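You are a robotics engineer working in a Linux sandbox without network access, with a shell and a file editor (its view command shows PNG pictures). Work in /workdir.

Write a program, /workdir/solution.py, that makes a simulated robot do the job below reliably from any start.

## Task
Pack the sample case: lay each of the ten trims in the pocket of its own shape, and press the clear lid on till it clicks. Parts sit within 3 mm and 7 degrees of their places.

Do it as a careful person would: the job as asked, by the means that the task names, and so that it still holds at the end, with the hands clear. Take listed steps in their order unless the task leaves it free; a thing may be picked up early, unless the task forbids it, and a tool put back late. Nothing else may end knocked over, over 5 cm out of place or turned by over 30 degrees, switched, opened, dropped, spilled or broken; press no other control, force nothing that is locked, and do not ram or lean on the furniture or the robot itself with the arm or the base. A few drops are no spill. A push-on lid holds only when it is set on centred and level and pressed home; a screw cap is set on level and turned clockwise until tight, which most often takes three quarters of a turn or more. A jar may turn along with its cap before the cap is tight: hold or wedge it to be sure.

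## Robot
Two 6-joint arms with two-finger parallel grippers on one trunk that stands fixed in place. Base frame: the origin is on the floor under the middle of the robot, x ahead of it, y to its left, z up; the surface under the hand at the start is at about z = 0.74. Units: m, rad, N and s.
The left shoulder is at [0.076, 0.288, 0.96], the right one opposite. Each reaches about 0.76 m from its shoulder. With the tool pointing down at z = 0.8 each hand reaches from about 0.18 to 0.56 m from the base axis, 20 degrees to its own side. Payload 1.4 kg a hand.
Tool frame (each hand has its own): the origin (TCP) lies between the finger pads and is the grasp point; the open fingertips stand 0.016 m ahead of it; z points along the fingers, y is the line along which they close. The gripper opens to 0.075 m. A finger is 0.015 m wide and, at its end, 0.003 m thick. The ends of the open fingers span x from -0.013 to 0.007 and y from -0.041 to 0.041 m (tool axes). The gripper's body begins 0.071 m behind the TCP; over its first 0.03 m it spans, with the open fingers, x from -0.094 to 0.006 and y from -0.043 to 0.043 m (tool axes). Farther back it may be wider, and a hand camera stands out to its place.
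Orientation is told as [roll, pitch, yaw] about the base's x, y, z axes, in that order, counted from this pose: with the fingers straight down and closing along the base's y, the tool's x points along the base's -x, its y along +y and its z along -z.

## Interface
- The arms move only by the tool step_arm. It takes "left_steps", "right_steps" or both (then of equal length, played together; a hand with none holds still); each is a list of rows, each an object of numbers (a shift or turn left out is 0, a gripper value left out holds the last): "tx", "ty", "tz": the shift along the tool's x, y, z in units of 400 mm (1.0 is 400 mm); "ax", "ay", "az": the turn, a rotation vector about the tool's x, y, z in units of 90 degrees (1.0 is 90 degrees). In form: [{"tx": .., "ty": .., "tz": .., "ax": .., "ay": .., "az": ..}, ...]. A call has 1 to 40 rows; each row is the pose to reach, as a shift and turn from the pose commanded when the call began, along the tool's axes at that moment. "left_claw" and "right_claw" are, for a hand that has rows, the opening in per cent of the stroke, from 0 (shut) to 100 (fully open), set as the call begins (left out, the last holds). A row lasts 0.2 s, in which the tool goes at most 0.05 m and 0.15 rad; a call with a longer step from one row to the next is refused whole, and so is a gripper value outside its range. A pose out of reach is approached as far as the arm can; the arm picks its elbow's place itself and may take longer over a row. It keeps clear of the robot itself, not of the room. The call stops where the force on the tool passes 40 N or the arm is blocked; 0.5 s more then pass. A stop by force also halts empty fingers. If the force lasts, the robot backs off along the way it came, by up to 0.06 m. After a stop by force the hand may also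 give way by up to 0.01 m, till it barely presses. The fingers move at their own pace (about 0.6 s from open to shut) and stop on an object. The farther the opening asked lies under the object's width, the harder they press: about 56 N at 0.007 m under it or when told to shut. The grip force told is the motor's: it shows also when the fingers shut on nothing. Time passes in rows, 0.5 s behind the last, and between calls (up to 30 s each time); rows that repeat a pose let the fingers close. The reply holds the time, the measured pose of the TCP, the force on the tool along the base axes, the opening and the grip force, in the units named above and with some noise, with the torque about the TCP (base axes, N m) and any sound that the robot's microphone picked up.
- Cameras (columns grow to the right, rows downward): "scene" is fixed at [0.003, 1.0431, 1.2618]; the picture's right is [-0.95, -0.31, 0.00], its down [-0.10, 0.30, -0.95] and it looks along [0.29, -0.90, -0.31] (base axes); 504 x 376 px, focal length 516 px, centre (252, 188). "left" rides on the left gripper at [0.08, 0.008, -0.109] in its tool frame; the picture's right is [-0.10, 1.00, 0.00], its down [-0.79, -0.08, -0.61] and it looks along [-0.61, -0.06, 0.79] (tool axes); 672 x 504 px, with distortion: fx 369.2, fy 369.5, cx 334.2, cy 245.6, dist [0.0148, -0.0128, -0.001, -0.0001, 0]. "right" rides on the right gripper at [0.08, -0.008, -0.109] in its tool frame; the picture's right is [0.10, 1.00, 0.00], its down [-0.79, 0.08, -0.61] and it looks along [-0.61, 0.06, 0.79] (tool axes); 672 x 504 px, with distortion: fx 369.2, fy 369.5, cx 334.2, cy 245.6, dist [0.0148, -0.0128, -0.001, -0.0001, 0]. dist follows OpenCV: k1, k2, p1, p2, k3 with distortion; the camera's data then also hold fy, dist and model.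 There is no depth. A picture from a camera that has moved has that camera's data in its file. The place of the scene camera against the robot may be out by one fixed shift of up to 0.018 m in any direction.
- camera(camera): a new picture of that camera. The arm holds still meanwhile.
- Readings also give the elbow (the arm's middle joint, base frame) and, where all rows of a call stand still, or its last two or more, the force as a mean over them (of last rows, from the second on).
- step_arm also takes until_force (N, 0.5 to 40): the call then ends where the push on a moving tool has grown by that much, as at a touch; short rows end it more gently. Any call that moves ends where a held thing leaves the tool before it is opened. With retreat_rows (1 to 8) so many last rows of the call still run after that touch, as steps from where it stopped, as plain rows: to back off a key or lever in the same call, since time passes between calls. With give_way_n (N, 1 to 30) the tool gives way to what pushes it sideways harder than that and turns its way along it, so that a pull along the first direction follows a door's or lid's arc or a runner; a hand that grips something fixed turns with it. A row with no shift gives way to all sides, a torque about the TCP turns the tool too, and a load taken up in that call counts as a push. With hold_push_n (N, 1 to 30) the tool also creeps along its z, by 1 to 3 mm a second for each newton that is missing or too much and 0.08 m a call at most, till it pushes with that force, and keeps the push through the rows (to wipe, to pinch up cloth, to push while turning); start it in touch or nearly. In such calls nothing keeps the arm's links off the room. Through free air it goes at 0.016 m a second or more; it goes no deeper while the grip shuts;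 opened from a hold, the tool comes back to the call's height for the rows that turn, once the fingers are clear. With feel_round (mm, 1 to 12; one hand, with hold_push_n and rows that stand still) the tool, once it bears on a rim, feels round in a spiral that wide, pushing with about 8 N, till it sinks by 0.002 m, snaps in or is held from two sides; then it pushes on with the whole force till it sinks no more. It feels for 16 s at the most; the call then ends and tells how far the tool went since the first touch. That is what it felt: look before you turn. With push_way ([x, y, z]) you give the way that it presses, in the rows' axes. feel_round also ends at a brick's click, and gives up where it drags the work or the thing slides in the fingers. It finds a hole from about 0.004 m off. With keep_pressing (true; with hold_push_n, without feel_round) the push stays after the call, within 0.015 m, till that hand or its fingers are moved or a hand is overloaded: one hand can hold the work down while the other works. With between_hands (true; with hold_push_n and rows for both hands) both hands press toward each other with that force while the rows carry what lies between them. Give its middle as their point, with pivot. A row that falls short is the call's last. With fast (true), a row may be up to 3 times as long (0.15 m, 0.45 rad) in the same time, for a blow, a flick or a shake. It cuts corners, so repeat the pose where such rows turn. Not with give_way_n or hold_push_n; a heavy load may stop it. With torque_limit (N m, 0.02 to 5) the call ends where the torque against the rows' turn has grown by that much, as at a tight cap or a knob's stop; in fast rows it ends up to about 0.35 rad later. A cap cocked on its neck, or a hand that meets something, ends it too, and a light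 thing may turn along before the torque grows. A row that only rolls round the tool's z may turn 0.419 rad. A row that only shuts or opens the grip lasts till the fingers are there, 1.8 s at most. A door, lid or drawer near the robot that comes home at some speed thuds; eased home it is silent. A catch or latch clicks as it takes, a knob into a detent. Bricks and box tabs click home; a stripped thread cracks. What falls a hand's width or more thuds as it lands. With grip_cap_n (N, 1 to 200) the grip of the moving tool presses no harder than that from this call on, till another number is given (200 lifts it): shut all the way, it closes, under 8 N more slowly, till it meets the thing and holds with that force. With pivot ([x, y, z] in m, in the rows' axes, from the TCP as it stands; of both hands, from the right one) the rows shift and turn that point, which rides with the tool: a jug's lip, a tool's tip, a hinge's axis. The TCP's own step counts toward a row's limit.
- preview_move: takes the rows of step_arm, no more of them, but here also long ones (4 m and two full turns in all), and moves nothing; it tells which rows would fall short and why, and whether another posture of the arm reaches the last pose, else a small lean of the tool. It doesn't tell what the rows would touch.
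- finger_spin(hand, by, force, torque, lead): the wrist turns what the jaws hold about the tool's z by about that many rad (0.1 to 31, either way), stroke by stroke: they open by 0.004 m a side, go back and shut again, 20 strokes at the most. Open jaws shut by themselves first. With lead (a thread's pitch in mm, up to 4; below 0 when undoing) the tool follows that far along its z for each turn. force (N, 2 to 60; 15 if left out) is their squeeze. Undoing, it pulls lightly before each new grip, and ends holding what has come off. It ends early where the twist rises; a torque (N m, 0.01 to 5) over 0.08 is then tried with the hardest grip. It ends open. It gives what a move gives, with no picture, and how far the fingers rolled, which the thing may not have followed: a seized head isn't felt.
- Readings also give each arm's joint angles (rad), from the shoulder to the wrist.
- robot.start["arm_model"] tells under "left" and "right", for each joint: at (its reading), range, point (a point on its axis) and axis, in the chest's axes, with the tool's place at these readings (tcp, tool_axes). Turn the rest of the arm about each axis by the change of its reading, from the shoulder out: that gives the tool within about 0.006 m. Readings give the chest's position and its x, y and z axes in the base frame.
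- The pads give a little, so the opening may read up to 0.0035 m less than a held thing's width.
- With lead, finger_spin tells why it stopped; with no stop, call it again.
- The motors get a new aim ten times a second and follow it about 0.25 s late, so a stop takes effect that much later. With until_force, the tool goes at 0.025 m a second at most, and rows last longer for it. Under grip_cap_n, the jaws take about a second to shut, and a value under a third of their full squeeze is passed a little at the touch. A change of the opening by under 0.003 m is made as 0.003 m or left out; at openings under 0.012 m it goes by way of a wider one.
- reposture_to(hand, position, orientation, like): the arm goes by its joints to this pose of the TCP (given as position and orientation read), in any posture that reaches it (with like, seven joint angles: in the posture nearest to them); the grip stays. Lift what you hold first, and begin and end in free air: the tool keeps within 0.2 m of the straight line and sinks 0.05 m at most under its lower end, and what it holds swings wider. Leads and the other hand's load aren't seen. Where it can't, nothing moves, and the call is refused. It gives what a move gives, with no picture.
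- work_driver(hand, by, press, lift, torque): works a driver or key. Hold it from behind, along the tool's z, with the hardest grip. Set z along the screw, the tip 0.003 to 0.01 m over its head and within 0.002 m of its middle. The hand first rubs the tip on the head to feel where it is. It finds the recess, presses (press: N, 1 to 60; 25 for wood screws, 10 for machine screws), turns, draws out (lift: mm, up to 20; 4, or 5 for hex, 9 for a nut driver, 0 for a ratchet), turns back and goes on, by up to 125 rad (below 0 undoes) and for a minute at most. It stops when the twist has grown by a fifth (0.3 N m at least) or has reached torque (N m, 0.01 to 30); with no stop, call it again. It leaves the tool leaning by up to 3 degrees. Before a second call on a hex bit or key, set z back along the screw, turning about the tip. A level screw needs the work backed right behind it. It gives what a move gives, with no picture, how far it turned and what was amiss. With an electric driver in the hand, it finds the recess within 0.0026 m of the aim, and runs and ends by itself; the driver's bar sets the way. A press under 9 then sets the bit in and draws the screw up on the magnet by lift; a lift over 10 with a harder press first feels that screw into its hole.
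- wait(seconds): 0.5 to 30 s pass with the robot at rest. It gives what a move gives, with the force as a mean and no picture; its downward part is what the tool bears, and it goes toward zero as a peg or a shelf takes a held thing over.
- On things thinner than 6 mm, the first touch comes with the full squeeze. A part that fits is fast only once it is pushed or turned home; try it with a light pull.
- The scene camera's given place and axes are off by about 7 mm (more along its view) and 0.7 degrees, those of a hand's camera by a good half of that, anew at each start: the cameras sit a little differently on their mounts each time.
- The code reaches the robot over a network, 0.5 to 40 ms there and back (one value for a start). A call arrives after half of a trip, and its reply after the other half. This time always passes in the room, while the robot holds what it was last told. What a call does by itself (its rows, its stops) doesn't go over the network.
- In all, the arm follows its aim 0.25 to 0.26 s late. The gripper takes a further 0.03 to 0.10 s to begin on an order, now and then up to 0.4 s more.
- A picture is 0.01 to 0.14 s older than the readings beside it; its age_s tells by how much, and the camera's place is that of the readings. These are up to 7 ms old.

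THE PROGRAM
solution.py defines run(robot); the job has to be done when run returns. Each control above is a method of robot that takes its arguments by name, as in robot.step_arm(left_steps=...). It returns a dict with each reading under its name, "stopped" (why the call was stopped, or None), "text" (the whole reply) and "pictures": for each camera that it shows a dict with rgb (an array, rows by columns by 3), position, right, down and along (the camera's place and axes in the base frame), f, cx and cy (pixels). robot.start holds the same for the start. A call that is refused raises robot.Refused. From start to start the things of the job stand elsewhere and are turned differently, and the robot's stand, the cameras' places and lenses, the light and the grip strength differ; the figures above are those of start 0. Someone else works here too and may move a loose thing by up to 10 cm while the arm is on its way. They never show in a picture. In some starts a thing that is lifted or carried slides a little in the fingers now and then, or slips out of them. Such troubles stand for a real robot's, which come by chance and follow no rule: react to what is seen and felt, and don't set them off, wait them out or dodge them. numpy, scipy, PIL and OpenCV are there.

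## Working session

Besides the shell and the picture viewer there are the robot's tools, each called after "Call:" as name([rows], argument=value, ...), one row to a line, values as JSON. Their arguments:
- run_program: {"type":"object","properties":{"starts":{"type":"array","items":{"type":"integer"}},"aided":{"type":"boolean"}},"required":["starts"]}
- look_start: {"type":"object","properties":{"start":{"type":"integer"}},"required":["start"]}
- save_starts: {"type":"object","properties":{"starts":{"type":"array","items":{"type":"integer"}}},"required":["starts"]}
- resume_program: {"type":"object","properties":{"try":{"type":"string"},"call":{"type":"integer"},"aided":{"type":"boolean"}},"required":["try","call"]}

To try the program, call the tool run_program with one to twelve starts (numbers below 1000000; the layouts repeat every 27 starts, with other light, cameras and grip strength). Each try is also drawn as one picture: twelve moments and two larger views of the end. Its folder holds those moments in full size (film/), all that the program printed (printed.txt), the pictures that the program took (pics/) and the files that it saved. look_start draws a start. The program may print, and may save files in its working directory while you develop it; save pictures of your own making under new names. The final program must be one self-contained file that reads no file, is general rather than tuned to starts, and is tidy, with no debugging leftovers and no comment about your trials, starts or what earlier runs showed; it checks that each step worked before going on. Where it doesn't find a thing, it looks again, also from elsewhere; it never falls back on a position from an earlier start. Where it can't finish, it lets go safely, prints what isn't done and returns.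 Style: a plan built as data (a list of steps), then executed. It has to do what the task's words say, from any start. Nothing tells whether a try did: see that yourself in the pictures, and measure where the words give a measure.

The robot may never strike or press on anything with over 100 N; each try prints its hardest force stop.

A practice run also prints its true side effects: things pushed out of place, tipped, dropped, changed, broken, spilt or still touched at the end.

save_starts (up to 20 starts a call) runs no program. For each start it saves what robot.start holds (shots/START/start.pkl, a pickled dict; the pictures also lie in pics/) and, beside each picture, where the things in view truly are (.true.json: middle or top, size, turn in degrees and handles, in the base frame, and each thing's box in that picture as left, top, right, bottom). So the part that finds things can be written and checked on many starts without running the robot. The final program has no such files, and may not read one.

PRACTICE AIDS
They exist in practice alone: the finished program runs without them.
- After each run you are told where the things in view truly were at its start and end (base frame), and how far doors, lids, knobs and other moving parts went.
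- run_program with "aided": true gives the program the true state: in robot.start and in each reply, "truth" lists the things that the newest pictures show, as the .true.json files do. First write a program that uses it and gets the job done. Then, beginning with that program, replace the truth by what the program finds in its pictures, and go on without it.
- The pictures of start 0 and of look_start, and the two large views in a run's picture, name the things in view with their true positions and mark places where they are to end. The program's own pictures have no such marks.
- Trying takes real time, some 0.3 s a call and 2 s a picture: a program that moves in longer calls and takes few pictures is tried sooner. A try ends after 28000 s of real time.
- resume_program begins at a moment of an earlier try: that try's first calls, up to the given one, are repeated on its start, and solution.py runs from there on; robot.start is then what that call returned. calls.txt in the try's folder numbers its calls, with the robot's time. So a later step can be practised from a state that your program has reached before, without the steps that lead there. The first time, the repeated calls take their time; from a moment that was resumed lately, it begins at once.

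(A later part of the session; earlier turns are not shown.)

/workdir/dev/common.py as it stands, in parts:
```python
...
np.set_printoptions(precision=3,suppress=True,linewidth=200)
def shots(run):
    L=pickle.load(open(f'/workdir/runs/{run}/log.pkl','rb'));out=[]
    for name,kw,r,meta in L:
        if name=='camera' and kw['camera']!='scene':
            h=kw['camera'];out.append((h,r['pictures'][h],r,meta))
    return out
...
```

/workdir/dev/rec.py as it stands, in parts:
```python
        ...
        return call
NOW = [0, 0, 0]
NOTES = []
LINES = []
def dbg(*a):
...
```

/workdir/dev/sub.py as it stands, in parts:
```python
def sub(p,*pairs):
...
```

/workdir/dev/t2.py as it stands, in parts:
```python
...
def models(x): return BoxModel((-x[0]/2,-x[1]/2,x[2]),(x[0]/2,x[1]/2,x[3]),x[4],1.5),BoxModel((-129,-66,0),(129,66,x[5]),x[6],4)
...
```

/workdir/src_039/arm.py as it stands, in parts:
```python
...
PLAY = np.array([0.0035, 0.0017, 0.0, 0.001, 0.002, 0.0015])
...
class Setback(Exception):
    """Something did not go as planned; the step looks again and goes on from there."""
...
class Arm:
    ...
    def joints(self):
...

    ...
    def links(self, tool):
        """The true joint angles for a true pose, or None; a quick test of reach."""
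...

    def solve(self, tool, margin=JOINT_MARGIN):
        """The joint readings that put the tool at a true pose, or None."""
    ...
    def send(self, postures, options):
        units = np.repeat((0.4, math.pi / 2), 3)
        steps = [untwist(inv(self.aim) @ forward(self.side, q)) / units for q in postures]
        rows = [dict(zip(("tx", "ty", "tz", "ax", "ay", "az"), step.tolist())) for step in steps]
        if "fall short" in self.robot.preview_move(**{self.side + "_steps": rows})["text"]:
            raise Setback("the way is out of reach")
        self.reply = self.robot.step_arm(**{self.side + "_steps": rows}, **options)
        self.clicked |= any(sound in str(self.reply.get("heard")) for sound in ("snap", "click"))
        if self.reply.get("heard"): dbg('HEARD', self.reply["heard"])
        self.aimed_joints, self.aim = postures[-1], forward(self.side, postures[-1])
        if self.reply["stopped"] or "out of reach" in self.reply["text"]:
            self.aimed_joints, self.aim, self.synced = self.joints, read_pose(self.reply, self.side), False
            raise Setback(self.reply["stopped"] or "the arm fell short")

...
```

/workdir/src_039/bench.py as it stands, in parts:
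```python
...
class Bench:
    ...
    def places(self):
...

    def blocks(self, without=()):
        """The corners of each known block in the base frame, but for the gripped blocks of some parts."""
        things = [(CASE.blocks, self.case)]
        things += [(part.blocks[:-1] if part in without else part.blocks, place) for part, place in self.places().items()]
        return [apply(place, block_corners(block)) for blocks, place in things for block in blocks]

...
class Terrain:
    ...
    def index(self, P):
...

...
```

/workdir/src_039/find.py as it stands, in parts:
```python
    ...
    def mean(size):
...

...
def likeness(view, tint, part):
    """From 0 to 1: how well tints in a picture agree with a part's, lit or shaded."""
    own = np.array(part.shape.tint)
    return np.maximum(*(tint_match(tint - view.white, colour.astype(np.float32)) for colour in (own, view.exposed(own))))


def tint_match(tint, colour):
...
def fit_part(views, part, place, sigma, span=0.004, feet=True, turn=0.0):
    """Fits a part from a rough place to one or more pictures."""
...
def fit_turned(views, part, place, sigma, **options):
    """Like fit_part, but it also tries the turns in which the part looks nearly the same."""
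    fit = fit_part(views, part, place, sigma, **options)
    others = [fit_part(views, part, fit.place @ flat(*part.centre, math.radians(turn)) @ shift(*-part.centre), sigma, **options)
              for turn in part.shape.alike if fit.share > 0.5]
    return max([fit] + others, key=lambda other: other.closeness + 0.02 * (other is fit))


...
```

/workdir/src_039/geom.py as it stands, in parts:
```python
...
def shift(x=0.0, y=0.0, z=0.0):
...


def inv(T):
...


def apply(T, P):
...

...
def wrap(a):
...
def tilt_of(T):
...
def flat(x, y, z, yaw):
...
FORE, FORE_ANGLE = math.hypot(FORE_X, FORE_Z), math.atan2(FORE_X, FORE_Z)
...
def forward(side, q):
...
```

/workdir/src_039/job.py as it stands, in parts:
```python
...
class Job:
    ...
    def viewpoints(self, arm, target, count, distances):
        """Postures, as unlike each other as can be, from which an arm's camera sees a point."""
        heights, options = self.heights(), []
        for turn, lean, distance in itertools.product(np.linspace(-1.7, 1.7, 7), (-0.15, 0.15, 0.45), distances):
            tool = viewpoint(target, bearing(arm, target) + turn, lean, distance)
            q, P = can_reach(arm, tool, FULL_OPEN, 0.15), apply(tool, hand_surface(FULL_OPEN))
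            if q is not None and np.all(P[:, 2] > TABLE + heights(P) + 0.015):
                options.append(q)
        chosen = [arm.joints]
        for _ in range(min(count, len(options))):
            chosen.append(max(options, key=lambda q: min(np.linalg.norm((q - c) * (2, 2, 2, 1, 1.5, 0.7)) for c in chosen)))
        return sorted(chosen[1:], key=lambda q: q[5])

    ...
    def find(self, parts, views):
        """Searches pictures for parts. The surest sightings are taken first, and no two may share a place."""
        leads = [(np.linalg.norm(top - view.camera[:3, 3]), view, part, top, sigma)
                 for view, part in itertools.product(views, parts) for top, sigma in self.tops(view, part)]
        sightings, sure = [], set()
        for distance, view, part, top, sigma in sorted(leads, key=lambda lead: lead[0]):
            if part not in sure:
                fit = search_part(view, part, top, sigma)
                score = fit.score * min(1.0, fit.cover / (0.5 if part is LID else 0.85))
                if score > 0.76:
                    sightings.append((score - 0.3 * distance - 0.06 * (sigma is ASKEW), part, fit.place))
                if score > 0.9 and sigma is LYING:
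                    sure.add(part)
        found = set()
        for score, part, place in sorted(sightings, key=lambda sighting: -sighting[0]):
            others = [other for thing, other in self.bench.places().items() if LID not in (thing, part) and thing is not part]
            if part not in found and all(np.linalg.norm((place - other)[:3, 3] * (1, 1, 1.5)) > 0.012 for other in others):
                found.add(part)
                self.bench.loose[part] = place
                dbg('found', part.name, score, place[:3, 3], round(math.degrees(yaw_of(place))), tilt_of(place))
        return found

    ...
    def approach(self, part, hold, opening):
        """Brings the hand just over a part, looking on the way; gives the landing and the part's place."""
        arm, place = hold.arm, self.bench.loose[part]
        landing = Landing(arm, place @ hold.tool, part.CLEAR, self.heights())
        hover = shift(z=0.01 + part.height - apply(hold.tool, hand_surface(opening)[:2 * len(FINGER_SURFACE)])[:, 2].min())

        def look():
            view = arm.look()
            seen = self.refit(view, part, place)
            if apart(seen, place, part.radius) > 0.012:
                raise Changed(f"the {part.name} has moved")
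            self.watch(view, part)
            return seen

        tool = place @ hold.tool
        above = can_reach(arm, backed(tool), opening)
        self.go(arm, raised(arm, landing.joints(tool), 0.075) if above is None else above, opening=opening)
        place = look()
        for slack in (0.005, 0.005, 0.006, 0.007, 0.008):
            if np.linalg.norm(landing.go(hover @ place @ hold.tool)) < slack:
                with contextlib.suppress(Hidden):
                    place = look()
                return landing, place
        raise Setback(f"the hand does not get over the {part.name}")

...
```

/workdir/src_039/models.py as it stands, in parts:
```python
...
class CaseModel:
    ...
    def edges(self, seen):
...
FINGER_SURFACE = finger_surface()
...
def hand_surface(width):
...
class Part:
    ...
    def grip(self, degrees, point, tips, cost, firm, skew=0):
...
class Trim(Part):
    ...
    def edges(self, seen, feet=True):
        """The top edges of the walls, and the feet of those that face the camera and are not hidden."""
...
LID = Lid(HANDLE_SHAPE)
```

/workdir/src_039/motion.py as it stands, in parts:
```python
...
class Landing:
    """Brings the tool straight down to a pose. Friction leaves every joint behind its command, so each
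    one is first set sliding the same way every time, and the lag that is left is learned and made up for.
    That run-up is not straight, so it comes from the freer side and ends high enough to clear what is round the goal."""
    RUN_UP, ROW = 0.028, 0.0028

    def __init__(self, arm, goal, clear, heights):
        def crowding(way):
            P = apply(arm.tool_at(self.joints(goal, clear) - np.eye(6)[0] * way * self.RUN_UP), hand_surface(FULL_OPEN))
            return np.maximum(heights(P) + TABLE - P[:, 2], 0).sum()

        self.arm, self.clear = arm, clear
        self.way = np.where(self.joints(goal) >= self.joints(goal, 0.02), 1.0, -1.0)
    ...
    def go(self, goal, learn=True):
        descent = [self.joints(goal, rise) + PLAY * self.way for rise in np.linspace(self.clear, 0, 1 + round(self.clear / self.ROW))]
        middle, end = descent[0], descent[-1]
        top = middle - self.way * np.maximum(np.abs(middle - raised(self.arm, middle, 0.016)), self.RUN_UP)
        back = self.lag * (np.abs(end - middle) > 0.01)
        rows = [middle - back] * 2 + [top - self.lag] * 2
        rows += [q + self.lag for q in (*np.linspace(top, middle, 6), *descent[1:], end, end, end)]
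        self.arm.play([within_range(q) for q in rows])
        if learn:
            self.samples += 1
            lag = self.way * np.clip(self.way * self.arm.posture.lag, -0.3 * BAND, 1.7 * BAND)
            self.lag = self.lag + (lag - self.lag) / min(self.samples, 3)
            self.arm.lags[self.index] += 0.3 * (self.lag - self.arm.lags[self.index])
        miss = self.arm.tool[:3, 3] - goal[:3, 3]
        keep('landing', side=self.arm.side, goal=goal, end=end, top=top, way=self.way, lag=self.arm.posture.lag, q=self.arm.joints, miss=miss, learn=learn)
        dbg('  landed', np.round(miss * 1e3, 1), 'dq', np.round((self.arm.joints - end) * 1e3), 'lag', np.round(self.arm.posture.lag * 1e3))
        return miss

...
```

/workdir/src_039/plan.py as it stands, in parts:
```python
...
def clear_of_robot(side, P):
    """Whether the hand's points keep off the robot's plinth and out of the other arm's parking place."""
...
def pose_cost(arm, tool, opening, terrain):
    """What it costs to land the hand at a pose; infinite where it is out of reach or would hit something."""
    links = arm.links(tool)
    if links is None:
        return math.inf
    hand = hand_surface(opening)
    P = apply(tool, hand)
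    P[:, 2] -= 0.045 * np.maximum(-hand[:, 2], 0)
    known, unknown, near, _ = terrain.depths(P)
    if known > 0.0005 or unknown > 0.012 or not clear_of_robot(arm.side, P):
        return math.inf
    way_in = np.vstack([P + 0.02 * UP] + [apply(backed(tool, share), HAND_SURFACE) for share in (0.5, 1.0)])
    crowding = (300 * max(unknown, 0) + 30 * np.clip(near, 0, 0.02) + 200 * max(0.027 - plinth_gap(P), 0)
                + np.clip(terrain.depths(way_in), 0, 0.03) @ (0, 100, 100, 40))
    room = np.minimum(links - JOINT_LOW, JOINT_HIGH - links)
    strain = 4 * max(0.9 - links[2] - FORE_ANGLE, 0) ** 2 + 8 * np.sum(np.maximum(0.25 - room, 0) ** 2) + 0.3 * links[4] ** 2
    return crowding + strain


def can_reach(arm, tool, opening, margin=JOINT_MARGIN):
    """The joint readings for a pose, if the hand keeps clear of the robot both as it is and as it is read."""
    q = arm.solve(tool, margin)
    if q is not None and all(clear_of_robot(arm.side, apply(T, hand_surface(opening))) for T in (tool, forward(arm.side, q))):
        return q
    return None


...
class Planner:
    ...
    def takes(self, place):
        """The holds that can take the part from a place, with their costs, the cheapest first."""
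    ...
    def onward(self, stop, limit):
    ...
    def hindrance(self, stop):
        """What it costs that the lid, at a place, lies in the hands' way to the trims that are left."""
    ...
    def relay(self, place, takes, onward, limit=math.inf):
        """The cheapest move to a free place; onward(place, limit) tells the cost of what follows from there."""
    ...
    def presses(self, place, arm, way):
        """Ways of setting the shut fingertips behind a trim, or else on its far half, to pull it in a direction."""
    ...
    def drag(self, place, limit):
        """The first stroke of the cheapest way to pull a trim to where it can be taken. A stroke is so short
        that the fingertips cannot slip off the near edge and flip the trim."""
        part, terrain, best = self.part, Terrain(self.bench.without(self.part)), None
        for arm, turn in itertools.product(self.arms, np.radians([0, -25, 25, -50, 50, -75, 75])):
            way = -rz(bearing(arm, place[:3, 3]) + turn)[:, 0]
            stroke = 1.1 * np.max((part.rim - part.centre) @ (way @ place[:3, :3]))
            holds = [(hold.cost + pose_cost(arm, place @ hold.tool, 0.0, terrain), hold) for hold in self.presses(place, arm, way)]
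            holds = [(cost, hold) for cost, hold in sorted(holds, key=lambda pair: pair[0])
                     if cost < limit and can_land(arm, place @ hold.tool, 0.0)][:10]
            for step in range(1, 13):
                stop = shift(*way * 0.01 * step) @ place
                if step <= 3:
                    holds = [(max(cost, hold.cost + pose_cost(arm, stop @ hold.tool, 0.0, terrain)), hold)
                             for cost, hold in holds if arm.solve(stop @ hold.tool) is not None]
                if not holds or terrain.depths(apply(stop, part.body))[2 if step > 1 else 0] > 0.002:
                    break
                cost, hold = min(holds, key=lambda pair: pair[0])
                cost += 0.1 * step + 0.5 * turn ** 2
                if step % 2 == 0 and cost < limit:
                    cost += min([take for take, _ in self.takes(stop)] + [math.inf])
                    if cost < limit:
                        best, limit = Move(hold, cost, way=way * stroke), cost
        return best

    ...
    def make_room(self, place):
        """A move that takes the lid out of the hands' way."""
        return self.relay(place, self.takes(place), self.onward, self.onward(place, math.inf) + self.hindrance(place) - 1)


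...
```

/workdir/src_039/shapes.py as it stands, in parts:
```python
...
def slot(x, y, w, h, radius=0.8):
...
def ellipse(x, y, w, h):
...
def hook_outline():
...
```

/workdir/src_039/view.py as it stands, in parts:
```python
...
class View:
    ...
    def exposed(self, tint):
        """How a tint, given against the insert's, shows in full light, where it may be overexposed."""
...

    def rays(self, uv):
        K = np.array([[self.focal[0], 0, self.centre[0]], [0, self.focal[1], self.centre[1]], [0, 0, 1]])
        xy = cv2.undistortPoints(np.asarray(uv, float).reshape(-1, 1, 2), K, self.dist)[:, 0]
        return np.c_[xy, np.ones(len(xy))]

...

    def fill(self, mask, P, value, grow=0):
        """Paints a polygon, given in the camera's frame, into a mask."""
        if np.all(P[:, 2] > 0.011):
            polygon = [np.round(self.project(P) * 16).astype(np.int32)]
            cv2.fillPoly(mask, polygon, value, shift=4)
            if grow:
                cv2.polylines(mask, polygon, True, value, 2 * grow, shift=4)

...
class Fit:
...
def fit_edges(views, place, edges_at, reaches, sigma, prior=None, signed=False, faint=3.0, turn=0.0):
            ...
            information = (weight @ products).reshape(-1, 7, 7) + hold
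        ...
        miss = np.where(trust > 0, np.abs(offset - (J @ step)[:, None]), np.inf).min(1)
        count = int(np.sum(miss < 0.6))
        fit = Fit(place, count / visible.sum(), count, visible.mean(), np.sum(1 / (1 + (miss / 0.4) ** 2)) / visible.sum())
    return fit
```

```bash
cd /workdir && cat src/geom.py src/calib.py; cut -c1-200 src/shapes.py | head -40; cat dev/final.py dev/build.sh
```

```text
import collections
import contextlib
import copy
import functools
import itertools
import math
from dataclasses import dataclass, replace

import cv2
import numpy as np
from scipy.spatial.transform import Rotation

# ---------------------------------------------------------------- geometry

DOWN = np.diag([-1.0, 1.0, -1.0])
UP = np.array([0.0, 0.0, 1.0])


def rot(v):
    return cv2.Rodrigues(np.asarray(v, float).reshape(3, 1))[0]


def rotvec(R):
    return Rotation.from_matrix(R).as_rotvec()


def rx(a):
    c, s = math.cos(a), math.sin(a)
    return np.array([[1, 0, 0], [0, c, -s], [0, s, c]])


def ry(a):
    c, s = math.cos(a), math.sin(a)
    return np.array([[c, 0, s], [0, 1, 0], [-s, 0, c]])


def rz(a):
    c, s = math.cos(a), math.sin(a)
    return np.array([[c, -s, 0], [s, c, 0], [0, 0, 1]])


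def pose(R=None, p=(0, 0, 0)):
    T = np.eye(4)
    if R is not None:
        T[:3, :3] = R
    T[:3, 3] = p
    return T


def shift(x=0.0, y=0.0, z=0.0):
    return pose(None, (x, y, z))


def inv(T):
    return pose(T[:3, :3].T, -T[:3, :3].T @ T[:3, 3])


def apply(T, P):
    return np.asarray(P) @ T[:3, :3].T + T[:3, 3]


def twist(v):
    """Pose from a shift and a rotation vector."""
    return pose(rot(v[3:6]), v[:3])


def untwist(T):
    return np.r_[T[:3, 3], rotvec(T[:3, :3])]


def wrap(a):
    return (a + math.pi) % (2 * math.pi) - math.pi


def yaw_of(T):
    return math.atan2(T[1, 0], T[0, 0])


def tilt_of(T):
    return math.acos(min(1.0, abs(T[2, 2])))


def flat(x, y, z, yaw):
    return pose(rz(yaw), (x, y, z))


def levelled(T, z):
    return flat(T[0, 3], T[1, 3], z, yaw_of(T))


def apart(A, B, radius):
    """The most by which points within a radius differ between two poses."""
    step = untwist(inv(A) @ B)
    return np.linalg.norm(step[:3]) + radius * np.linalg.norm(step[3:])


# -------------------------------------------------------------- kinematics
# Joint vector: base turn, shoulder, elbow, wrist pitch, wrist swing, roll;
# all zero with the upper arm upright, the forearm level and the tool down.

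SIDE = {"left": 1.0, "right": -1.0}
BASE_X, BASE_Y, SHOULDER_R, SHOULDER_Z = 0.06, 0.3, 0.02, 0.96
UPPER, FORE_X, FORE_Z, WRIST, HAND_X, HAND_Z = 0.264, 0.245, 0.06, 0.074, 0.044, 0.1663
FORE, FORE_ANGLE = math.hypot(FORE_X, FORE_Z), math.atan2(FORE_X, FORE_Z)
LEAST_BEND = 0.22
PLINTH = np.array([0.16, 0.86])     # how far ahead and how high the robot's stand reaches
JOINT_LOW = np.array([-2.5, -1.536, -1.536, -3.107, -1.536, -2.059])
JOINT_HIGH = np.array([2.5, 2.059, 0.8, -0.035, 1.536, 2.059])


def joints_from_reading(side, angles):
    q, s, h = angles, SIDE[side], math.pi / 2
    return np.array([-s * q[0], q[1], q[3] - h, q[4] - h, s * (q[5] - h), s * q[6]])


def chain(side, q):
    """Tool pose, and a point on each joint's axis with that axis."""
    R1 = rz(q[0])
    p1 = np.array([BASE_X, BASE_Y * SIDE[side], SHOULDER_Z])
    p2 = p1 + R1[:, 0] * SHOULDER_R
    p3 = p2 + (R1 @ ry(q[1]))[:, 2] * UPPER
    p4 = p3 + R1 @ ry(q[1] + q[2]) @ (FORE_X, 0, FORE_Z)
    R4 = R1 @ ry(q[1] + q[2] + q[3])
    p5 = p4 - R4[:, 2] * WRIST
    R5 = R4 @ rx(q[4])
    R = R5 @ rz(q[5]) @ DOWN
    axes = np.array([R1[:, 2], R1[:, 1], R1[:, 1], R1[:, 1], R4[:, 0], R5[:, 2]])
    return pose(R, p5 + R @ (HAND_X, 0, HAND_Z)), np.array([p1, p2, p3, p4, p5, p5]), axes


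def forward(side, q):
    return chain(side, q)[0]


def inverse(side, T, margin=0.0):
    """Joints for a tool pose, or None where it is out of reach."""
    w = T[:3, 3] - T[:3, :3] @ (HAND_X, 0, HAND_Z) - (BASE_X, BASE_Y * SIDE[side], SHOULDER_Z)
    turn = math.atan2(w[1], w[0])
    M = rz(-turn) @ T[:3, :3] @ DOWN
    pitch = math.atan2(M[0, 2], M[2, 2])
    swing = -math.asin(max(-1.0, min(1.0, M[1, 2])))
    roll = math.atan2(M[1, 0], M[1, 1])
    r = math.hypot(w[0], w[1]) - SHOULDER_R + WRIST * math.sin(pitch)
    z = w[2] + WRIST * math.cos(pitch)
    c = (r * r + z * z - UPPER ** 2 - FORE ** 2) / (2 * UPPER * FORE)
    if abs(c) > 1:
        return None
    bend = math.acos(c)
    shoulder = math.atan2(r, z) - math.atan2(FORE * math.sin(bend), UPPER + FORE * math.cos(bend))
    elbow = bend - FORE_ANGLE
    q = np.array([turn, shoulder, elbow, pitch - shoulder - elbow, swing, roll])
    if np.any(q < JOINT_LOW + margin) or np.any(q > JOINT_HIGH - margin):
        return None
    return q


def tool_pose(x, y, z, yaw=0.0, lean=0.0):
    """Fingers down, turned by yaw, and leaning forward about their closing line."""
    return pose(rz(yaw) @ ry(-lean) @ DOWN, (x, y, z))


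def read_pose(reply, side):
    R = Rotation.from_euler("xyz", reply[side + "_orientation"]).as_matrix() @ DOWN
    return pose(R, reply[side + "_position"])


def camera_pose(picture):
    R = np.array([picture["right"], picture["down"], picture["along"]], float).T
    u, _, vt = np.linalg.svd(R)
    return pose(u @ vt, picture["position"])


class Calibration:
    """Finds the arms' errors, and the case's place, from pictures of the case."""
    NOISE = np.repeat((0.0007, 0.003), 3)

    def __init__(self, arms):
        self.arms = arms
        self.sightings = []     # posture, the case in the tool's frame, index of the case's place
        self.places = []        # x, y and yaw of the case; a new one each time that it has been moved

    @property
    def case(self):
        x, y, yaw = self.places[-1]
        return flat(x, y, TABLE + INSERT_TOP, yaw)

    def add_case(self, view, place):
        arm, seen = self.arms[view.posture.side], inv(view.camera) @ place
        found = arm.place_view(view).camera @ seen
        if self.places:
            errors, places, before = [a.errors for a in self.arms.values()], list(self.places), self.solve()
            self.sightings.append((view.posture, arm.eye @ seen, len(self.places) - 1))
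            if self.solve() < before + 60:
                return
            self.sightings.pop()
            self.places = places
            for a, kept in zip(self.arms.values(), errors):
                a.errors = kept
        self.places.append(np.array([found[0, 3], found[1, 3], yaw_of(found)]))
        self.sightings.append((view.posture, arm.eye @ seen, len(self.places) - 1))
        self.solve()

    def solve(self):
        """Least squares over everything seen so far; gives the misfit that is left."""
        n = len(ERROR_MEAN)
        columns = {side: slice(i * n, (i + 1) * n) for i, side in enumerate(self.arms)}
        size = 2 * n + 3 * len(self.places)
        for _ in range(6):
            rows, misses = [], []

            def note(miss, sigma, *blocks):
                row = np.zeros((len(miss), size))
                for where, block in blocks:
                    row[:, where] = block
                rows.append(row / np.reshape(sigma, (-1, 1)))
                misses.append(miss / sigma)

            for side, arm in self.arms.items():
                note(ERROR_MEAN - arm.errors, ERROR_SIGMA, (columns[side], np.eye(n)))
                ahead = tool_pose(0.38, BASE_Y * SIDE[side], 0.85)
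                posture = Posture(side, inverse(side, ahead), np.zeros(6), ahead)
                tool = true_tool(posture, arm.errors)
                note((ahead - tool)[:3, 3], 0.002, (columns[side], error_slopes(posture, tool)[:3]))
            for posture, held, index in self.sightings:
                x, y, yaw = self.places[index]
                tool = true_tool(posture, self.arms[posture.side].errors)
                told = flat(x, y, TABLE + INSERT_TOP, yaw) @ inv(held)
                by_place = np.c_[np.eye(6)[:, :2], (y - told[1, 3], told[0, 3] - x, 0, 0, 0, 1)]
                note(np.r_[told[:3, 3] - tool[:3, 3], rotvec(told[:3, :3] @ tool[:3, :3].T)], self.NOISE,
                     (columns[posture.side], error_slopes(posture, tool)),
                     (slice(2 * n + 3 * index, 2 * n + 3 * index + 3), -by_place))
            A, b = np.vstack(rows), np.concatenate(misses)
            step = np.linalg.solve(A.T @ A + 1e-3 * np.eye(size), A.T @ b)
            for side, arm in self.arms.items():
                arm.errors = arm.errors + step[columns[side]]
            self.places = [place + change for place, change in zip(self.places, step[2 * n:].reshape(-1, 3))]
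            if np.abs(step).max() < 1e-3:
                break
        return float(np.sum((b - A @ step) ** 2))

# ------------------------------------------------------- the things' shapes
# Outlines are in millimetres and run anticlockwise.


def rounded(corners, radius):
    corners = np.array(corners, float)
    points = []
    for i, (b, r) in enumerate(zip(corners, np.broadcast_to(radius, len(corners)))):
        u, v = corners[i - 1] - b, corners[(i + 1) % len(corners)] - b
        u, v = u / np.linalg.norm(u), v / np.linalg.norm(v)
        half = math.acos(u @ v) / 2
        centre = b + (u + v) / np.linalg.norm(u + v) * r / math.sin(half)
        spoke = b + u * r / math.tan(half) - centre
        sweep = math.pi - 2 * half
        points += [centre + rz(a)[:2, :2] @ spoke for a in np.linspace(0, sweep, 2 + int(sweep / 0.45))]
    return np.array(points)


def mirrored(right_half, radius):
    return rounded(list(right_half) + [(-x, y) for x, y in right_half[::-1] if x], radius)


def slot(x, y, w, h, radius=0.8):
    return mirrored([(w / 2, -h / 2), (w / 2, h / 2)], radius) + (x, y)


def arc(x, y, r, start, end, n):
    a = np.radians(np.linspace(start, end, n))
    return np.c_[x + r * np.cos(a), y + r * np.sin(a)]


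def ellipse(x, y, w, h):
    return arc(0, 0, 0.5, 0, 350, 36) * (w, h) + (x, y)


def arch(r, foot, corner):
    return np.r_[arc(0, -3, r, 0, 180, 19), arc(corner - r, foot + corner, corner, 180, 270, 5),
                 arc(r - corner, foot + corner, corner, 270, 360, 5)]

# builds the final solution.py: src without dbg()/keep() lines and without the recorder
import re, ast
text = ''.join(open(f'/workdir/src/{n}.py').read() for n in 'geom shapes view models find arm calib bench plan motion job'.split())
lines = [l for l in text.split('\n') if not re.match(r'\s*(if .*: )?(dbg|keep)\(', l)]
text = '\n'.join(lines)
ast.parse(text)
assert 'dbg' not in text and 'keep(' not in text
open('/workdir/solution.py', 'w').write(text)
print('final', len(lines), 'lines; longest', max(map(len, lines)))
#!/bin/sh
cd /workdir/src
cat geom.py shapes.py view.py models.py find.py arm.py calib.py bench.py plan.py motion.py job.py "$@" ../dev/rec.py > ../solution.py
python -m py_compile ../solution.py && echo built
```

```bash
cd /workdir && cat src/models.py; cut -c1-140 src/shapes.py | tail -30
```

```text
# -------------------------------------------------------------------- models

TABLE = 0.74
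INSERT_TOP, POCKET_DEPTH, PRINT_DEPTH, POCKET_GAP = 0.021, 0.005, 0.0045, 1.7
INSERT, CASE_BASE = slot(0, 0, 249.7, 123.7, 0.5), slot(0, 0, 270, 144, 2)
PRINT_TINT = (-0.67, 0.005, 0.005)
FULL_OPEN, TIP_AHEAD = 0.075, 0.0155

# Cross-sections of a finger in mm: z, least x, greatest x, thickness.
FINGER = np.array([(15.5, -5, 6, 2.6), (1.4, -17.3, 6.1, 5.2), (-13, -31, 6.3, 7.9), (-62, -75, 6.5, 28.3)])
# The line that bounds a finger as its camera sees it: x, thickness, z.
FINGER_LINE = np.array([(6.44, 27.61, -60.43), (6.26, 7.89, -13.02), (6.01, 2.59, 15.84), (5.31, 0, 15.33),
                        (-5.09, 0, 15.23), (-17.3, 0, 1.44), (-31.06, 0.94, -13.51), (-55.7, 2.58, -41.33)])


def grid(centre, half, cell):
    """Points of a level grid round a centre, indexed [row, column] = [y, x]."""
    xs, ys = (np.arange(-round(h / cell), round(h / cell) + 1) * cell for h in np.broadcast_to(half, 2))
    return np.stack(np.broadcast_arrays(xs, ys[:, None], 0.0), -1) + centre


def box(low, high):
    return np.array(list(itertools.product(*zip(low, high)))) / 1000


def finger_section(row, width, sign):
    z, x0, x1, thick = row
    return box((x0, 0, z), (x1, thick, z))[::2] * (1, sign, 1) + (0, sign * width / 2, 0)


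def finger_edges(width):
    points, way = spaced(FINGER_LINE, 1.0, closed=False)
    edges = np.c_[points / 1000 + (0, width / 2, 0), way]
    return np.r_[edges, edges * (1, -1, 1, -1, 1, -1)]


def hide_hand(view, eye, width):
    """Marks the pixels that the hand covers; `eye` is the camera in the tool's frame."""
    for sign in (-1, 1):
        for a, b in zip(FINGER, FINGER[1:]):
            corners = np.r_[finger_section(a, width, sign), finger_section(b, width, sign)]
            view.fill_hull(view.clear, apply(inv(eye), corners), 0, 2)
    view.fill_hull(view.clear, apply(inv(eye), box((-94, -95, -100), (8, 95, -61))), 0, 2)


class Stencil:
    """A flat shape as a raster, for asking which points lie in it."""
    PER_MM = 5

    def __init__(self, outlines, holes=()):
        self.half = np.abs(np.vstack(outlines)).max(0) + 10
        self.image = np.zeros(np.ceil(2 * self.half[::-1] * self.PER_MM).astype(int), np.uint8)
        for polygons, value in ((outlines, 1), (holes, 0)):
            for polygon in polygons:
                cv2.fillPoly(self.image, [np.round((polygon + self.half) * self.PER_MM * 16).astype(np.int32)],
                             value, shift=4)
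        self.inward = (cv2.distanceTransform(self.image, cv2.DIST_L2, 5)
                       - cv2.distanceTransform(1 - self.image, cv2.DIST_L2, 5)) / self.PER_MM

    def depth(self, P):
        """How far, in mm, points given in m lie inside the shape."""
        uv = np.clip((P[..., :2] * 1000 + self.half) * self.PER_MM, 0, np.array(self.image.shape[::-1]) - 1)
        return sample(self.inward, uv, cv2.INTER_NEAREST)


def grown(outline, gap):
    points = (outline[:, None] + arc(0, 0, gap, 0, 345, 24)).reshape(-1, 2)
    return cv2.convexHull(points.astype(np.float32))[:, 0].astype(float)


def toward(eye, P, z):
    """Where the lines from the points to the eye cross the height z."""
    return P + (eye - P) * ((z - P[:, 2]) / (eye[2] - P[:, 2]))[:, None]


class CaseModel:
    """The case, with its origin in the middle of the insert's top."""

    def __init__(self):
        rims = [grown(shape.outline, POCKET_GAP) + shape.pocket for shape in TRIM_SHAPES]
        holes = [hole + shape.pocket for shape in TRIM_SHAPES for hole in shape.holes]
        self.blocks = [(CASE_BASE, -INSERT_TOP, -0.010), (INSERT, -0.010, 0.0)]
        self.pockets = Stencil(rims)
        self.bright = Stencil([INSERT], rims)
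        self.spots = Stencil(holes)
        self.top = np.vstack([level_edges(INSERT, 0, 2.0, flip=True)] + [level_edges(rim, 0, 1.5) for rim in rims])
        self.prints = np.vstack([level_edges(hole, -PRINT_DEPTH, 1.5, flip=True) for hole in holes])

    def edges(self, seen):
        open_to_view = self.pockets.depth(toward(inv(seen)[:3, 3], self.prints[:, :3], 0)) > 1.2
        return np.r_[self.top, self.prints[open_to_view]]

    def brightness(self, P):
        return (self.bright.depth(P) > 0) | (self.spots.depth(P) > 0)


CASE = CaseModel()


def box_surface(low, high, step):
    axes = [np.linspace(a, b, 2 + int((b - a) / step)) for a, b in zip(low, high)]
    points = np.array(list(itertools.product(*axes)))
    return points[np.any((points == low) | (points == high), 1)] / 1000


def finger_surface():
    levels = (15.5, 12, 8, 4, 0, -5, -11, -18, -26, -36, -48, -62)
    sections = [[np.interp(-z, -FINGER[:, 0], column) for column in FINGER.T] for z in levels]
    return np.array([(x, y, z) for z, x0, x1, thick in sections for y in (0, thick)
                     for x in np.linspace(x0, x1, 2 + int((x1 - x0) / (4 + 0.1 * (16 - z))))]) / 1000


FINGER_SURFACE = finger_surface()
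TIPS = box((-5, -2.6, 15.5), (6, 2.6, 15.5))
HAND_SURFACE = np.vstack([box_surface((-94, -52, -100), (7, 52, -71), 18),       # body
                          box_surface((-80, -35, -200), (-8, 35, -100), 30),     # wrist
                          box_surface((0, -20, -130), (72, 20, -108), 20),       # bracket
                          box_surface((77, -20, -130), (99, 20, -108), 12)])     # camera


def hand_surface(width):
    finger = FINGER_SURFACE + (0, width / 2, 0)
    return np.r_[finger, finger * (1, -1, 1), HAND_SURFACE]


@dataclass
class Grip:
    middle: np.ndarray      # of the closing line, level with the fingertips, in the part's frame
    turn: float
    width: float
    cost: float
    firm: bool              # whether it keeps the part square in the fingers
    skew: float             # by how much the part will turn as the fingers shut

    @property
    def opening(self):
        return min(FULL_OPEN, self.width + (0.016 if self.firm else 0.022))

    @property
    def release(self):
        return min(FULL_OPEN, self.width + 0.007)


class Part:
    """A trim or the lid, with its origin in its underside. Blocks are (outline, foot, top), the gripped one last."""

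    def __init__(self, shape, blocks, depth, tips):
        self.shape, self.name, self.blocks = shape, shape.name, blocks
        self.height = shape.height / 1000
        self.stencil = Stencil([shape.outline], shape.holes)
        points = grid((0, 0, self.height), np.abs(shape.outline).max(0) / 1000, 0.001).reshape(-1, 3)
        self.face = points[self.stencil.depth(points) > 0.9]
        rim = spaced(grown(blocks[0][0], 0.05), 4.0)[0] / 1000
        self.rim = np.c_[rim, np.zeros(len(rim))]
        self.centre = self.rim.mean(0)
        self.body = np.vstack([self.rim * scale for scale in (1, 0.85, 0.7, 0.5, 0.3, 0.1)])
        self.radius = np.linalg.norm(rim, axis=1).max()
        self.seats = [flat(*np.divide(shape.pocket, 1000), -depth, math.radians(turn)) for turn in shape.turns]
        self.grips = [self.grip(turn, point, tips, 0.15 * rank, True) for rank, (turn, point) in enumerate(shape.grips)]

    def grip(self, degrees, point, tips, cost, firm, skew=0):
        turn = math.radians(degrees + skew)
        line = (spaced(self.shape.outline, 0.5)[0] - point) @ rz(turn)[:2, :2]
        reach = line[np.abs(line[:, 1]) < 6, 0] / 1000
        middle = np.r_[np.divide(point, 1000), tips] + rz(turn)[:, 0] * (reach.max() + reach.min()) / 2
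        return Grip(middle, turn, np.ptp(reach), cost, firm, math.radians(skew))


def block_corners(block):
    outline, foot, top = block
    return np.vstack([np.c_[outline / 1000, np.full(len(outline), z)] for z in (foot, top)])


class Trim(Part):
    ROUNDING, CLEAR = 0.001, 0.015

    def __init__(self, shape):
        super().__init__(shape, [(grown(shape.outline, 0.05), 0.0, shape.height / 1000)], POCKET_DEPTH,
                         max(0.0053, shape.height / 1000 - 0.0065))
        self.walls = np.vstack([level_edges(shape.outline, 0, 1.0)]
                               + [level_edges(hole, 0, 1.0, flip=True) for hole in shape.holes])
        self.grips += [self.grip(turn, point, POCKET_DEPTH + 0.002, 1.0, True)
                       for turn, point in shape.grips[::len(shape.grips) // 4 or 1] if shape.height < 13]
        for turn in np.arange(0, 180, 7.5):
            aslant, point = min((abs((turn - firm + 90) % 180 - 90), point) for firm, point in shape.grips)
            if aslant > 4:
                self.grips.append(self.grip(turn, point, 0.004, min(1 + (aslant / 8) ** 2, 7.0), False))
        self.squat = np.ptp(self.rim[:, :2], axis=0).min() > 1.6 * self.height      # so a drag does not topple it

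    def edges(self, seen, feet=True):
        """The top edges of the walls, and the feet of those that face the camera and are not hidden."""
        eye, r, foot, way = inv(seen)[:3, 3], self.ROUNDING, self.walls[:, :3], self.walls[:, 3:]
        out = np.cross(way, UP)
        sight = eye - foot - UP * self.height / 2
        angle = np.arctan2((sight * out).sum(1), sight[:, 2])[:, None]
        facing = angle[:, 0] > 0
        rim = foot + out * r * (np.cos(angle) - 1) + UP * (np.where(angle > 0, r, self.height - r) - r * np.sin(angle))
        crest = foot - 0.15 * r * out + UP * (self.height - 0.3 * r)
        hidden = np.max([self.stencil.depth(toward(eye, foot, self.height * part)) + 1.5 * part
                         for part in (0.25, 0.5, 0.75, 1.0)], 0) >= 0
        return np.r_[np.c_[rim, way][~facing | (~hidden & feet)], np.c_[crest, way][angle[:, 0] > 0.2]]


class Lid(Part):
    """The clear lid, known by the outlines of its top plate and of its dark, rounded handle."""
    PLATE, TOP, ROUNDING, CLEAR = slot(0, 0, 258, 132, 0.5), 0.024, 0.003, 0.026
    HALF = PLATE.max(0) / 1000

    def __init__(self, shape):
        super().__init__(shape, [(self.PLATE, 0.0, self.TOP), (shape.outline, self.TOP, shape.height / 1000)],
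                         0.009, 0.030)
        self.plate = level_edges(self.PLATE, self.TOP - 0.0005, 3.0)
        self.core = box((-32, -5, 27), (32, 5, 45))
        self.grips += [self.grip(90, (x, 0), 0.038, 1.0 + (skew / 20) ** 2, False, skew)
                       for skew in (0, -15, 15, -30, 30, -42, 42) for x in (-24, 24)]
        self.grips += [self.grip(0, (0, side * y), 0.038, 1.5 + y / 2, False) for y in (2, 6, 9, 10.5, 12) for side in (-1, 1)]

    def edges(self, seen, feet=True):
        eye = inv(seen)[:3, 3]
        rays = apply(seen, self.core)
        spots = (rays[:, :2] / np.maximum(rays[:, 2:], 0.01)).astype(np.float32)
        order = cv2.convexHull(spots, clockwise=True, returnPoints=False)[:, 0]
        sights = eye - self.plate[:, :3]
        parts = [self.plate[sights[:, 2] > 0.2 * np.linalg.norm(sights, axis=1)]]
        for a, b in zip(self.core[order], np.roll(self.core[order], -1, 0)):
            points, along = spaced([a, b], 0.0015, closed=False)
            out = np.cross(a - eye, b - a)
            parts.append(np.c_[points + self.ROUNDING * out / np.linalg.norm(out), along])
        return np.vstack(parts)


TRIMS = [Trim(shape) for shape in TRIM_SHAPES]
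LID = Lid(HANDLE_SHAPE)
    grips: tuple        # direction of the closing line in degrees, and a point on it
    turns: tuple = (0,)     # the turns in degrees that leave it the same
    alike: tuple = ()       # and those that leave it nearly the same


TRIM_SHAPES = [
    Shape("strap buckle", (-100, 31), 12, (-1.1, 0.0, 0.07), mirrored([(15, -24), (17, -8), (17, 6), (12, 24)], 2),
          [slot(0, -18.5, 23, 4), slot(0, 18.5, 18, 4), slot(11.25, -0.5, 4.5, 13, 1.5), slot(-11.25, -0.5, 4.5, 13, 1.5)],
          ((0, (0, -1)), (90, (0, 0)))),
    Shape("round ring", (-50, 31), 10, (-0.47, -0.86, 0.04), ellipse(0, 0, 34, 34), [ellipse(0, 0, 22, 22)],
          tuple((turn, (0, 0)) for turn in range(0, 180, 15)), tuple(range(0, 360, 15))),
    Shape("wedge cord lock", (0, 31), 13, (-0.52, -0.43, 0.67), mirrored([(13.5, -18), (7, 18)], 3),
          [ellipse(0, -6, 10, 10), slot(0, 9, 5, 8)], ((90, (0, 0)), (10.2, (0, -13.2)), (169.8, (0, -13.2)))),
    Shape("strap slider", (50, 31), 10, (0.19, -0.04, 0.06), slot(0, 0, 33, 24, 3),
          [slot(0, 5, 25, 6), slot(0, -5, 25, 6)], ((90, (0, 0)), (0, (0, 0))), (0, 180)),
    Shape("triangle ring", (100, 31), 10, (-0.26, 0.14, -0.98), mirrored([(20, -14), (0, 22)], 4.5),
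          [mirrored([(11.55, -9), (0, 11.8)], 1.5)], ((90, (0, 1.6)), (29, (-3.1, -3.6)), (151, (3.1, -3.6))),
          alike=(119, 241)),
    Shape("oval cord lock", (-100, -31), 13, (-0.67, 1.06, -0.03), ellipse(0, 0, 32, 19),
          [ellipse(6.5, 0, 6.5, 6.5), ellipse(-6.5, 0, 6.5, 6.5)], ((90, (0, 0)), (0, (0, 0))), (0, 180)),
    Shape("strap hook", (-50, -31), 10, (-0.36, 0.39, 0.73), hook_outline(), [slot(0, -18, 25, 5), ellipse(0, 13, 11, 11)],
          ((90, (0, -0.5)), (0, (0, -1)))),
    Shape("half-round ring", (0, -31), 10, (-0.47, 0.56, -0.76), arch(17, -14, 2), [arch(12, -9, 1.5)],
          ((90, (0, 0)), (0, (0, -6)))),
    Shape("ladder lock", (50, -31), 10, (-0.15, -0.04, 0.12), mirrored([(16.5, -19), (16.5, 12), (8, 21)], 2),
          [slot(0, y, 25, 5) for y in (-12.5, -3.5, 5.5)], ((0, (0, 0)), (90, (0, 1)))),
    Shape("bell cord end", (100, -31), 14, (-0.61, -0.84, -0.46), mirrored([(10, -12), (9, 2), (4.5, 12)], 2),
          [ellipse(0, 5, 5, 5)], ((0, (0, -4)), (90, (0, 0)))),
]
HANDLE_SHAPE = Shape("lid", (0, 0), 48, (-0.97, -0.05, 0.17), slot(0, 0, 70, 16, 3), [], ((90, (0, 0)),), (0, 180))
```

```bash
cd /workdir && export PYTHONPATH=$PYTHONPATH:dev && python dev/final.py && cat > dev/lint.py <<'E'
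import ast,re,collections
src=open('/workdir/solution.py').read();t=ast.parse(src)
uses=collections.Counter()
for n in ast.walk(t):
    if isinstance(n,ast.Name) and isinstance(n.ctx,ast.Load): uses[n.id]+=1
    if isinstance(n,ast.Attribute) and isinstance(n.ctx,ast.Load): uses[n.attr]+=1
for n in ast.walk(t):
    names=[]
    if isinstance(n,(ast.FunctionDef,ast.ClassDef)): names=[n.name]
    if isinstance(n,ast.Name) and isinstance(n.ctx,ast.Store): names=[n.id]
    if isinstance(n,ast.Attribute) and isinstance(n.ctx,ast.Store): names=[n.attr]
    if isinstance(n,(ast.Import,ast.ImportFrom)): names=[(a.asname or a.name) for a in n.names]
    for x in names:
        if not uses[x] and not x.startswith('_') and x!='run': print('unused',x,n.lineno)
for f in ast.walk(t):
    if isinstance(f,ast.FunctionDef):
        L={n.id for n in ast.walk(f) if isinstance(n,ast.Name) and isinstance(n.ctx,ast.Load)}
        S={n.id for n in ast.walk(f) if isinstance(n,ast.Name) and isinstance(n.ctx,ast.Store)}|{a.arg for a in f.args.args}
        for x in S-L-{'_','self'}: print('unused local',f.name,x,f.lineno)
for i,l in enumerate(src.split('\n'),1):
    if len(l)>120: print(i,len(l),l.strip()[:70])
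E
python dev/lint.py; grep -l Traceback runs/03[1-9]_start*/printed.txt; python -m pyflakes solution.py 2>&1 | head
```

```text
final 2265 lines; longest 134
unused wrap 71
unused tilt_of 79
unused onto 300
unused local edges feet 657
unused local carve layer 1156
232 123 [slot(0, -18.5, 23, 4), slot(0, 18.5, 18, 4), slot(11.25, -0.5, 4.5, 1
245 123 Shape("strap hook", (-50, -31), 10, (-0.36, 0.39, 0.73), hook_outline(
437 123 fit = Fit(place, count / visible.sum(), count, visible.mean(), np.sum(
655 127 self.grips += [self.grip(0, (0, side * y), 0.038, 1.5 + y / 2, False) 
770 121 return np.maximum(*(tint_match(tint - view.white, colour.astype(np.flo
830 128 others = [fit_part(views, part, fit.place @ flat(*part.centre, math.ra
1126 122 things += [(part.blocks[:-1] if part in without else part.blocks, plac
1325 125 strain = 4 * max(0.9 - links[2] - FORE_ANGLE, 0) ** 2 + 8 * np.sum(np.
1332 126 if q is not None and all(clear_of_robot(arm.side, apply(T, hand_surfac
1446 131 holds = [(hold.cost + pose_cost(arm, place @ hold.tool, 0.0, terrain),
1483 122 return self.relay(place, self.takes(place), self.onward, self.onward(p
1579 121 That run-up is not straight, so it comes from the freer side and ends 
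1600 134 descent = [self.joints(goal, rise) + PLAY * self.way for rise in np.li
1750 124 chosen.append(max(options, key=lambda q: min(np.linalg.norm((q - c) * 
1843 126 others = [other for thing, other in self.bench.places().items() if LID
1844 123 if part not in found and all(np.linalg.norm((place - other)[:3, 3] * (
1977 123 hover = shift(z=0.01 + part.height - apply(hold.tool, hand_surface(ope
python3.13: No module named pyflakes
```

```bash
cd /workdir && export PYTHONPATH=$PYTHONPATH:dev && sed -n 40,56p src/shapes.py && cat dev/sub.py && cat > /tmp/t.py <<'E'
from sub import sub
sub('src/geom.py',('''def wrap(a):
    return (a + math.pi) % (2 * math.pi) - math.pi


''',''),('''def tilt_of(T):
    return math.acos(min(1.0, abs(T[2, 2])))


''',''))
sub('dev/rec.py',('NOW = [0, 0, 0]\n','NOW = [0, 0, 0]\ndef tilt_of(T): return math.acos(min(1.0, abs(T[2, 2])))\n'))
sub('dev/common.py',('def shots(run):','def tilt_of(T): return math.acos(min(1.0, abs(T[2, 2])))\ndef wrap(a): return (a + math.pi) % (2 * math.pi) - math.pi\ndef shots(run):'))
s=open('src/view.py').read()
a=s.index('    def rays(self');b=s.index('    def fill(self')
open('src/view.py','w').write(s[:a]+s[b:])
sub('src/view.py',('''        count = int(np.sum(miss < 0.6))
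        fit = Fit(place, count / visible.sum(), count, visible.mean(), np.sum(1 / (1 + (miss / 0.4) ** 2)) / visible.sum())
''','''        count, closeness = int(np.sum(miss < 0.6)), np.sum(1 / (1 + (miss / 0.4) ** 2))
        fit = Fit(place, count / visible.sum(), count, visible.mean(), closeness / visible.sum())
'''))
sub('src/shapes.py',('''          [slot(0, -18.5, 23, 4), slot(0, 18.5, 18, 4), slot(11.25, -0.5, 4.5, 13, 1.5), slot(-11.25, -0.5, 4.5, 13, 1.5)],
''','''          [slot(0, -18.5, 23, 4), slot(0, 18.5, 18, 4), *(slot(x, -0.5, 4.5, 13, 1.5) for x in (11.25, -11.25))],
'''),('''hook_outline(), [slot(0, -18, 25, 5), ellipse(0, 13, 11, 11)],
          ((90, (0, -0.5)), (0, (0, -1)))),''','''hook_outline(),
          [slot(0, -18, 25, 5), ellipse(0, 13, 11, 11)], ((90, (0, -0.5)), (0, (0, -1)))),'''))
sub('src/models.py',('''        self.grips += [self.grip(0, (0, side * y), 0.038, 1.5 + y / 2, False) for y in (2, 6, 9, 10.5, 12) for side in (-1, 1)]
''','''        self.grips += [self.grip(0, (0, side * y), 0.038, 1.5 + y / 2, False)
                       for y in (2, 6, 9, 10.5, 12) for side in (-1, 1)]
'''),('''    def edges(self, seen, feet=True):
        eye = inv(seen)[:3, 3]
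        rays''','''    def edges(self, seen, feet=True):
        """The plate's edges and the handle's outline; the clear walls show no feet."""
        eye = inv(seen)[:3, 3]
        rays'''))
sub('src/find.py',('''    return np.maximum(*(tint_match(tint - view.white, colour.astype(np.float32)) for colour in (own, view.exposed(own))))
''','''    shaded, lit = (tint_match(tint - view.white, colour.astype(np.float32)) for colour in (own, view.exposed(own)))
    return np.maximum(shaded, lit)
'''),('''    others = [fit_part(views, part, fit.place @ flat(*part.centre, math.radians(turn)) @ shift(*-part.centre), sigma, **options)
              for turn in part.shape.alike if fit.share > 0.5]
''','''    turns = [flat(*part.centre, math.radians(turn)) @ shift(*-part.centre) for turn in part.shape.alike]
    others = [fit_part(views, part, fit.place @ turn, sigma, **options) for turn in turns if fit.share > 0.5]
'''))
sub('src/bench.py',('''        things += [(part.blocks[:-1] if part in without else part.blocks, place) for part, place in self.places().items()]
''','''        for part, place in self.places().items():
            things.append((part.blocks[:-1] if part in without else part.blocks, place))
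'''))
sub('src/plan.py',('''    strain = 4 * max(0.9 - links[2] - FORE_ANGLE, 0) ** 2 + 8 * np.sum(np.maximum(0.25 - room, 0) ** 2) + 0.3 * links[4] ** 2
''','''    strain = (4 * max(0.9 - links[2] - FORE_ANGLE, 0) ** 2 + 8 * np.sum(np.maximum(0.25 - room, 0) ** 2)
              + 0.3 * links[4] ** 2)
'''),('''    q = arm.solve(tool, margin)
    if q is not None and all(clear_of_robot(arm.side, apply(T, hand_surface(opening))) for T in (tool, forward(arm.side, q))):
''','''    q, hand = arm.solve(tool, margin), hand_surface(opening)
    if q is not None and all(clear_of_robot(arm.side, apply(T, hand)) for T in (tool, forward(arm.side, q))):
'''),('''            holds = [(hold.cost + pose_cost(arm, place @ hold.tool, 0.0, terrain), hold) for hold in self.presses(place, arm, way)]
''','''            holds = [(hold.cost + pose_cost(arm, place @ hold.tool, 0.0, terrain), hold)
                     for hold in self.presses(place, arm, way)]
'''),('''        return self.relay(place, self.takes(place), self.onward, self.onward(place, math.inf) + self.hindrance(place) - 1)
''','''        limit = self.onward(place, math.inf) + self.hindrance(place) - 1
        return self.relay(place, self.takes(place), self.onward, limit)
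'''))
sub('src/motion.py',('''    That run-up is not straight, so it comes from the freer side and ends high enough to clear what is round the goal."""
''','''    That run-up is not straight, so it comes from the freer side and ends above what is round the goal."""
'''),('''        descent = [self.joints(goal, rise) + PLAY * self.way for rise in np.linspace(self.clear, 0, 1 + round(self.clear / self.ROW))]
''','''        rises = np.linspace(self.clear, 0, 1 + round(self.clear / self.ROW))
        descent = [self.joints(goal, rise) + PLAY * self.way for rise in rises]
'''))
sub('src/job.py',('''        chosen = [arm.joints]
        for _ in range(min(count, len(options))):
            chosen.append(max(options, key=lambda q: min(np.linalg.norm((q - c) * (2, 2, 2, 1, 1.5, 0.7)) for c in chosen)))
''','''        chosen, weights = [arm.joints], (2, 2, 2, 1, 1.5, 0.7)
        for _ in range(min(count, len(options))):
            chosen.append(max(options, key=lambda q: min(np.linalg.norm((q - other) * weights) for other in chosen)))
'''),('''            others = [other for thing, other in self.bench.places().items() if LID not in (thing, part) and thing is not part]
            if part not in found and all(np.linalg.norm((place - other)[:3, 3] * (1, 1, 1.5)) > 0.012 for other in others):
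''','''            gaps = [np.linalg.norm((place - other)[:3, 3] * (1, 1, 1.5)) for thing, other in self.bench.places().items()
                    if LID not in (thing, part) and thing is not part]
            if part not in found and all(gap > 0.012 for gap in gaps):
'''),('''        hover = shift(z=0.01 + part.height - apply(hold.tool, hand_surface(opening)[:2 * len(FINGER_SURFACE)])[:, 2].min())
''','''        fingers = apply(hold.tool, hand_surface(opening)[:2 * len(FINGER_SURFACE)])
        hover = shift(z=0.01 + part.height - fingers[:, 2].min())
'''))
sub('src/arm.py',('''        if "fall short" in self.robot.preview_move(**{self.side + "_steps": rows})["text"]:
            raise Setback("the way is out of reach")
        self.reply = self.robot.step_arm(**{self.side + "_steps": rows}, **options)
''','''        try:
            if "fall short" in self.robot.preview_move(**{self.side + "_steps": rows})["text"]:
                raise Setback("the way is out of reach")
            self.reply = self.robot.step_arm(**{self.side + "_steps": rows}, **options)
        except self.robot.Refused as refusal:
            raise Setback(f"a move was refused: {refusal}") from refusal
'''))
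E
python /tmp/t.py && python dev/final.py && python dev/lint.py
```

```text
def hook_outline():
    return np.r_[arc(0, 13, 10, -66.4, 246.4, 31), [(-4, -12)], arc(-14, -14, 2, 90, 180, 5),
                 arc(-14, -22, 2, 180, 270, 5), arc(14, -22, 2, 270, 360, 5), arc(14, -14, 2, 0, 90, 5), [(4, -12)]]


@dataclass
class Shape:
    name: str
    pocket: tuple       # its place on the insert
    height: float
    tint: tuple         # against the insert's: log brightness, red over green, blue over green
    outline: np.ndarray
    holes: list
    grips: tuple        # direction of the closing line in degrees, and a point on it
    turns: tuple = (0,)     # the turns in degrees that leave it the same
def sub(p,*pairs):
    s=open('/workdir/'+p).read()
    for a,b in pairs:
        assert s.count(a)==1,(p,a,s.count(a))
        s=s.replace(a,b)
    open('/workdir/'+p,'w').write(s)
final 2259 lines; longest 120
unused local edges feet 639
unused local carve layer 1144
```

```bash
cd /workdir && dev/build.sh
```

```text
built
```

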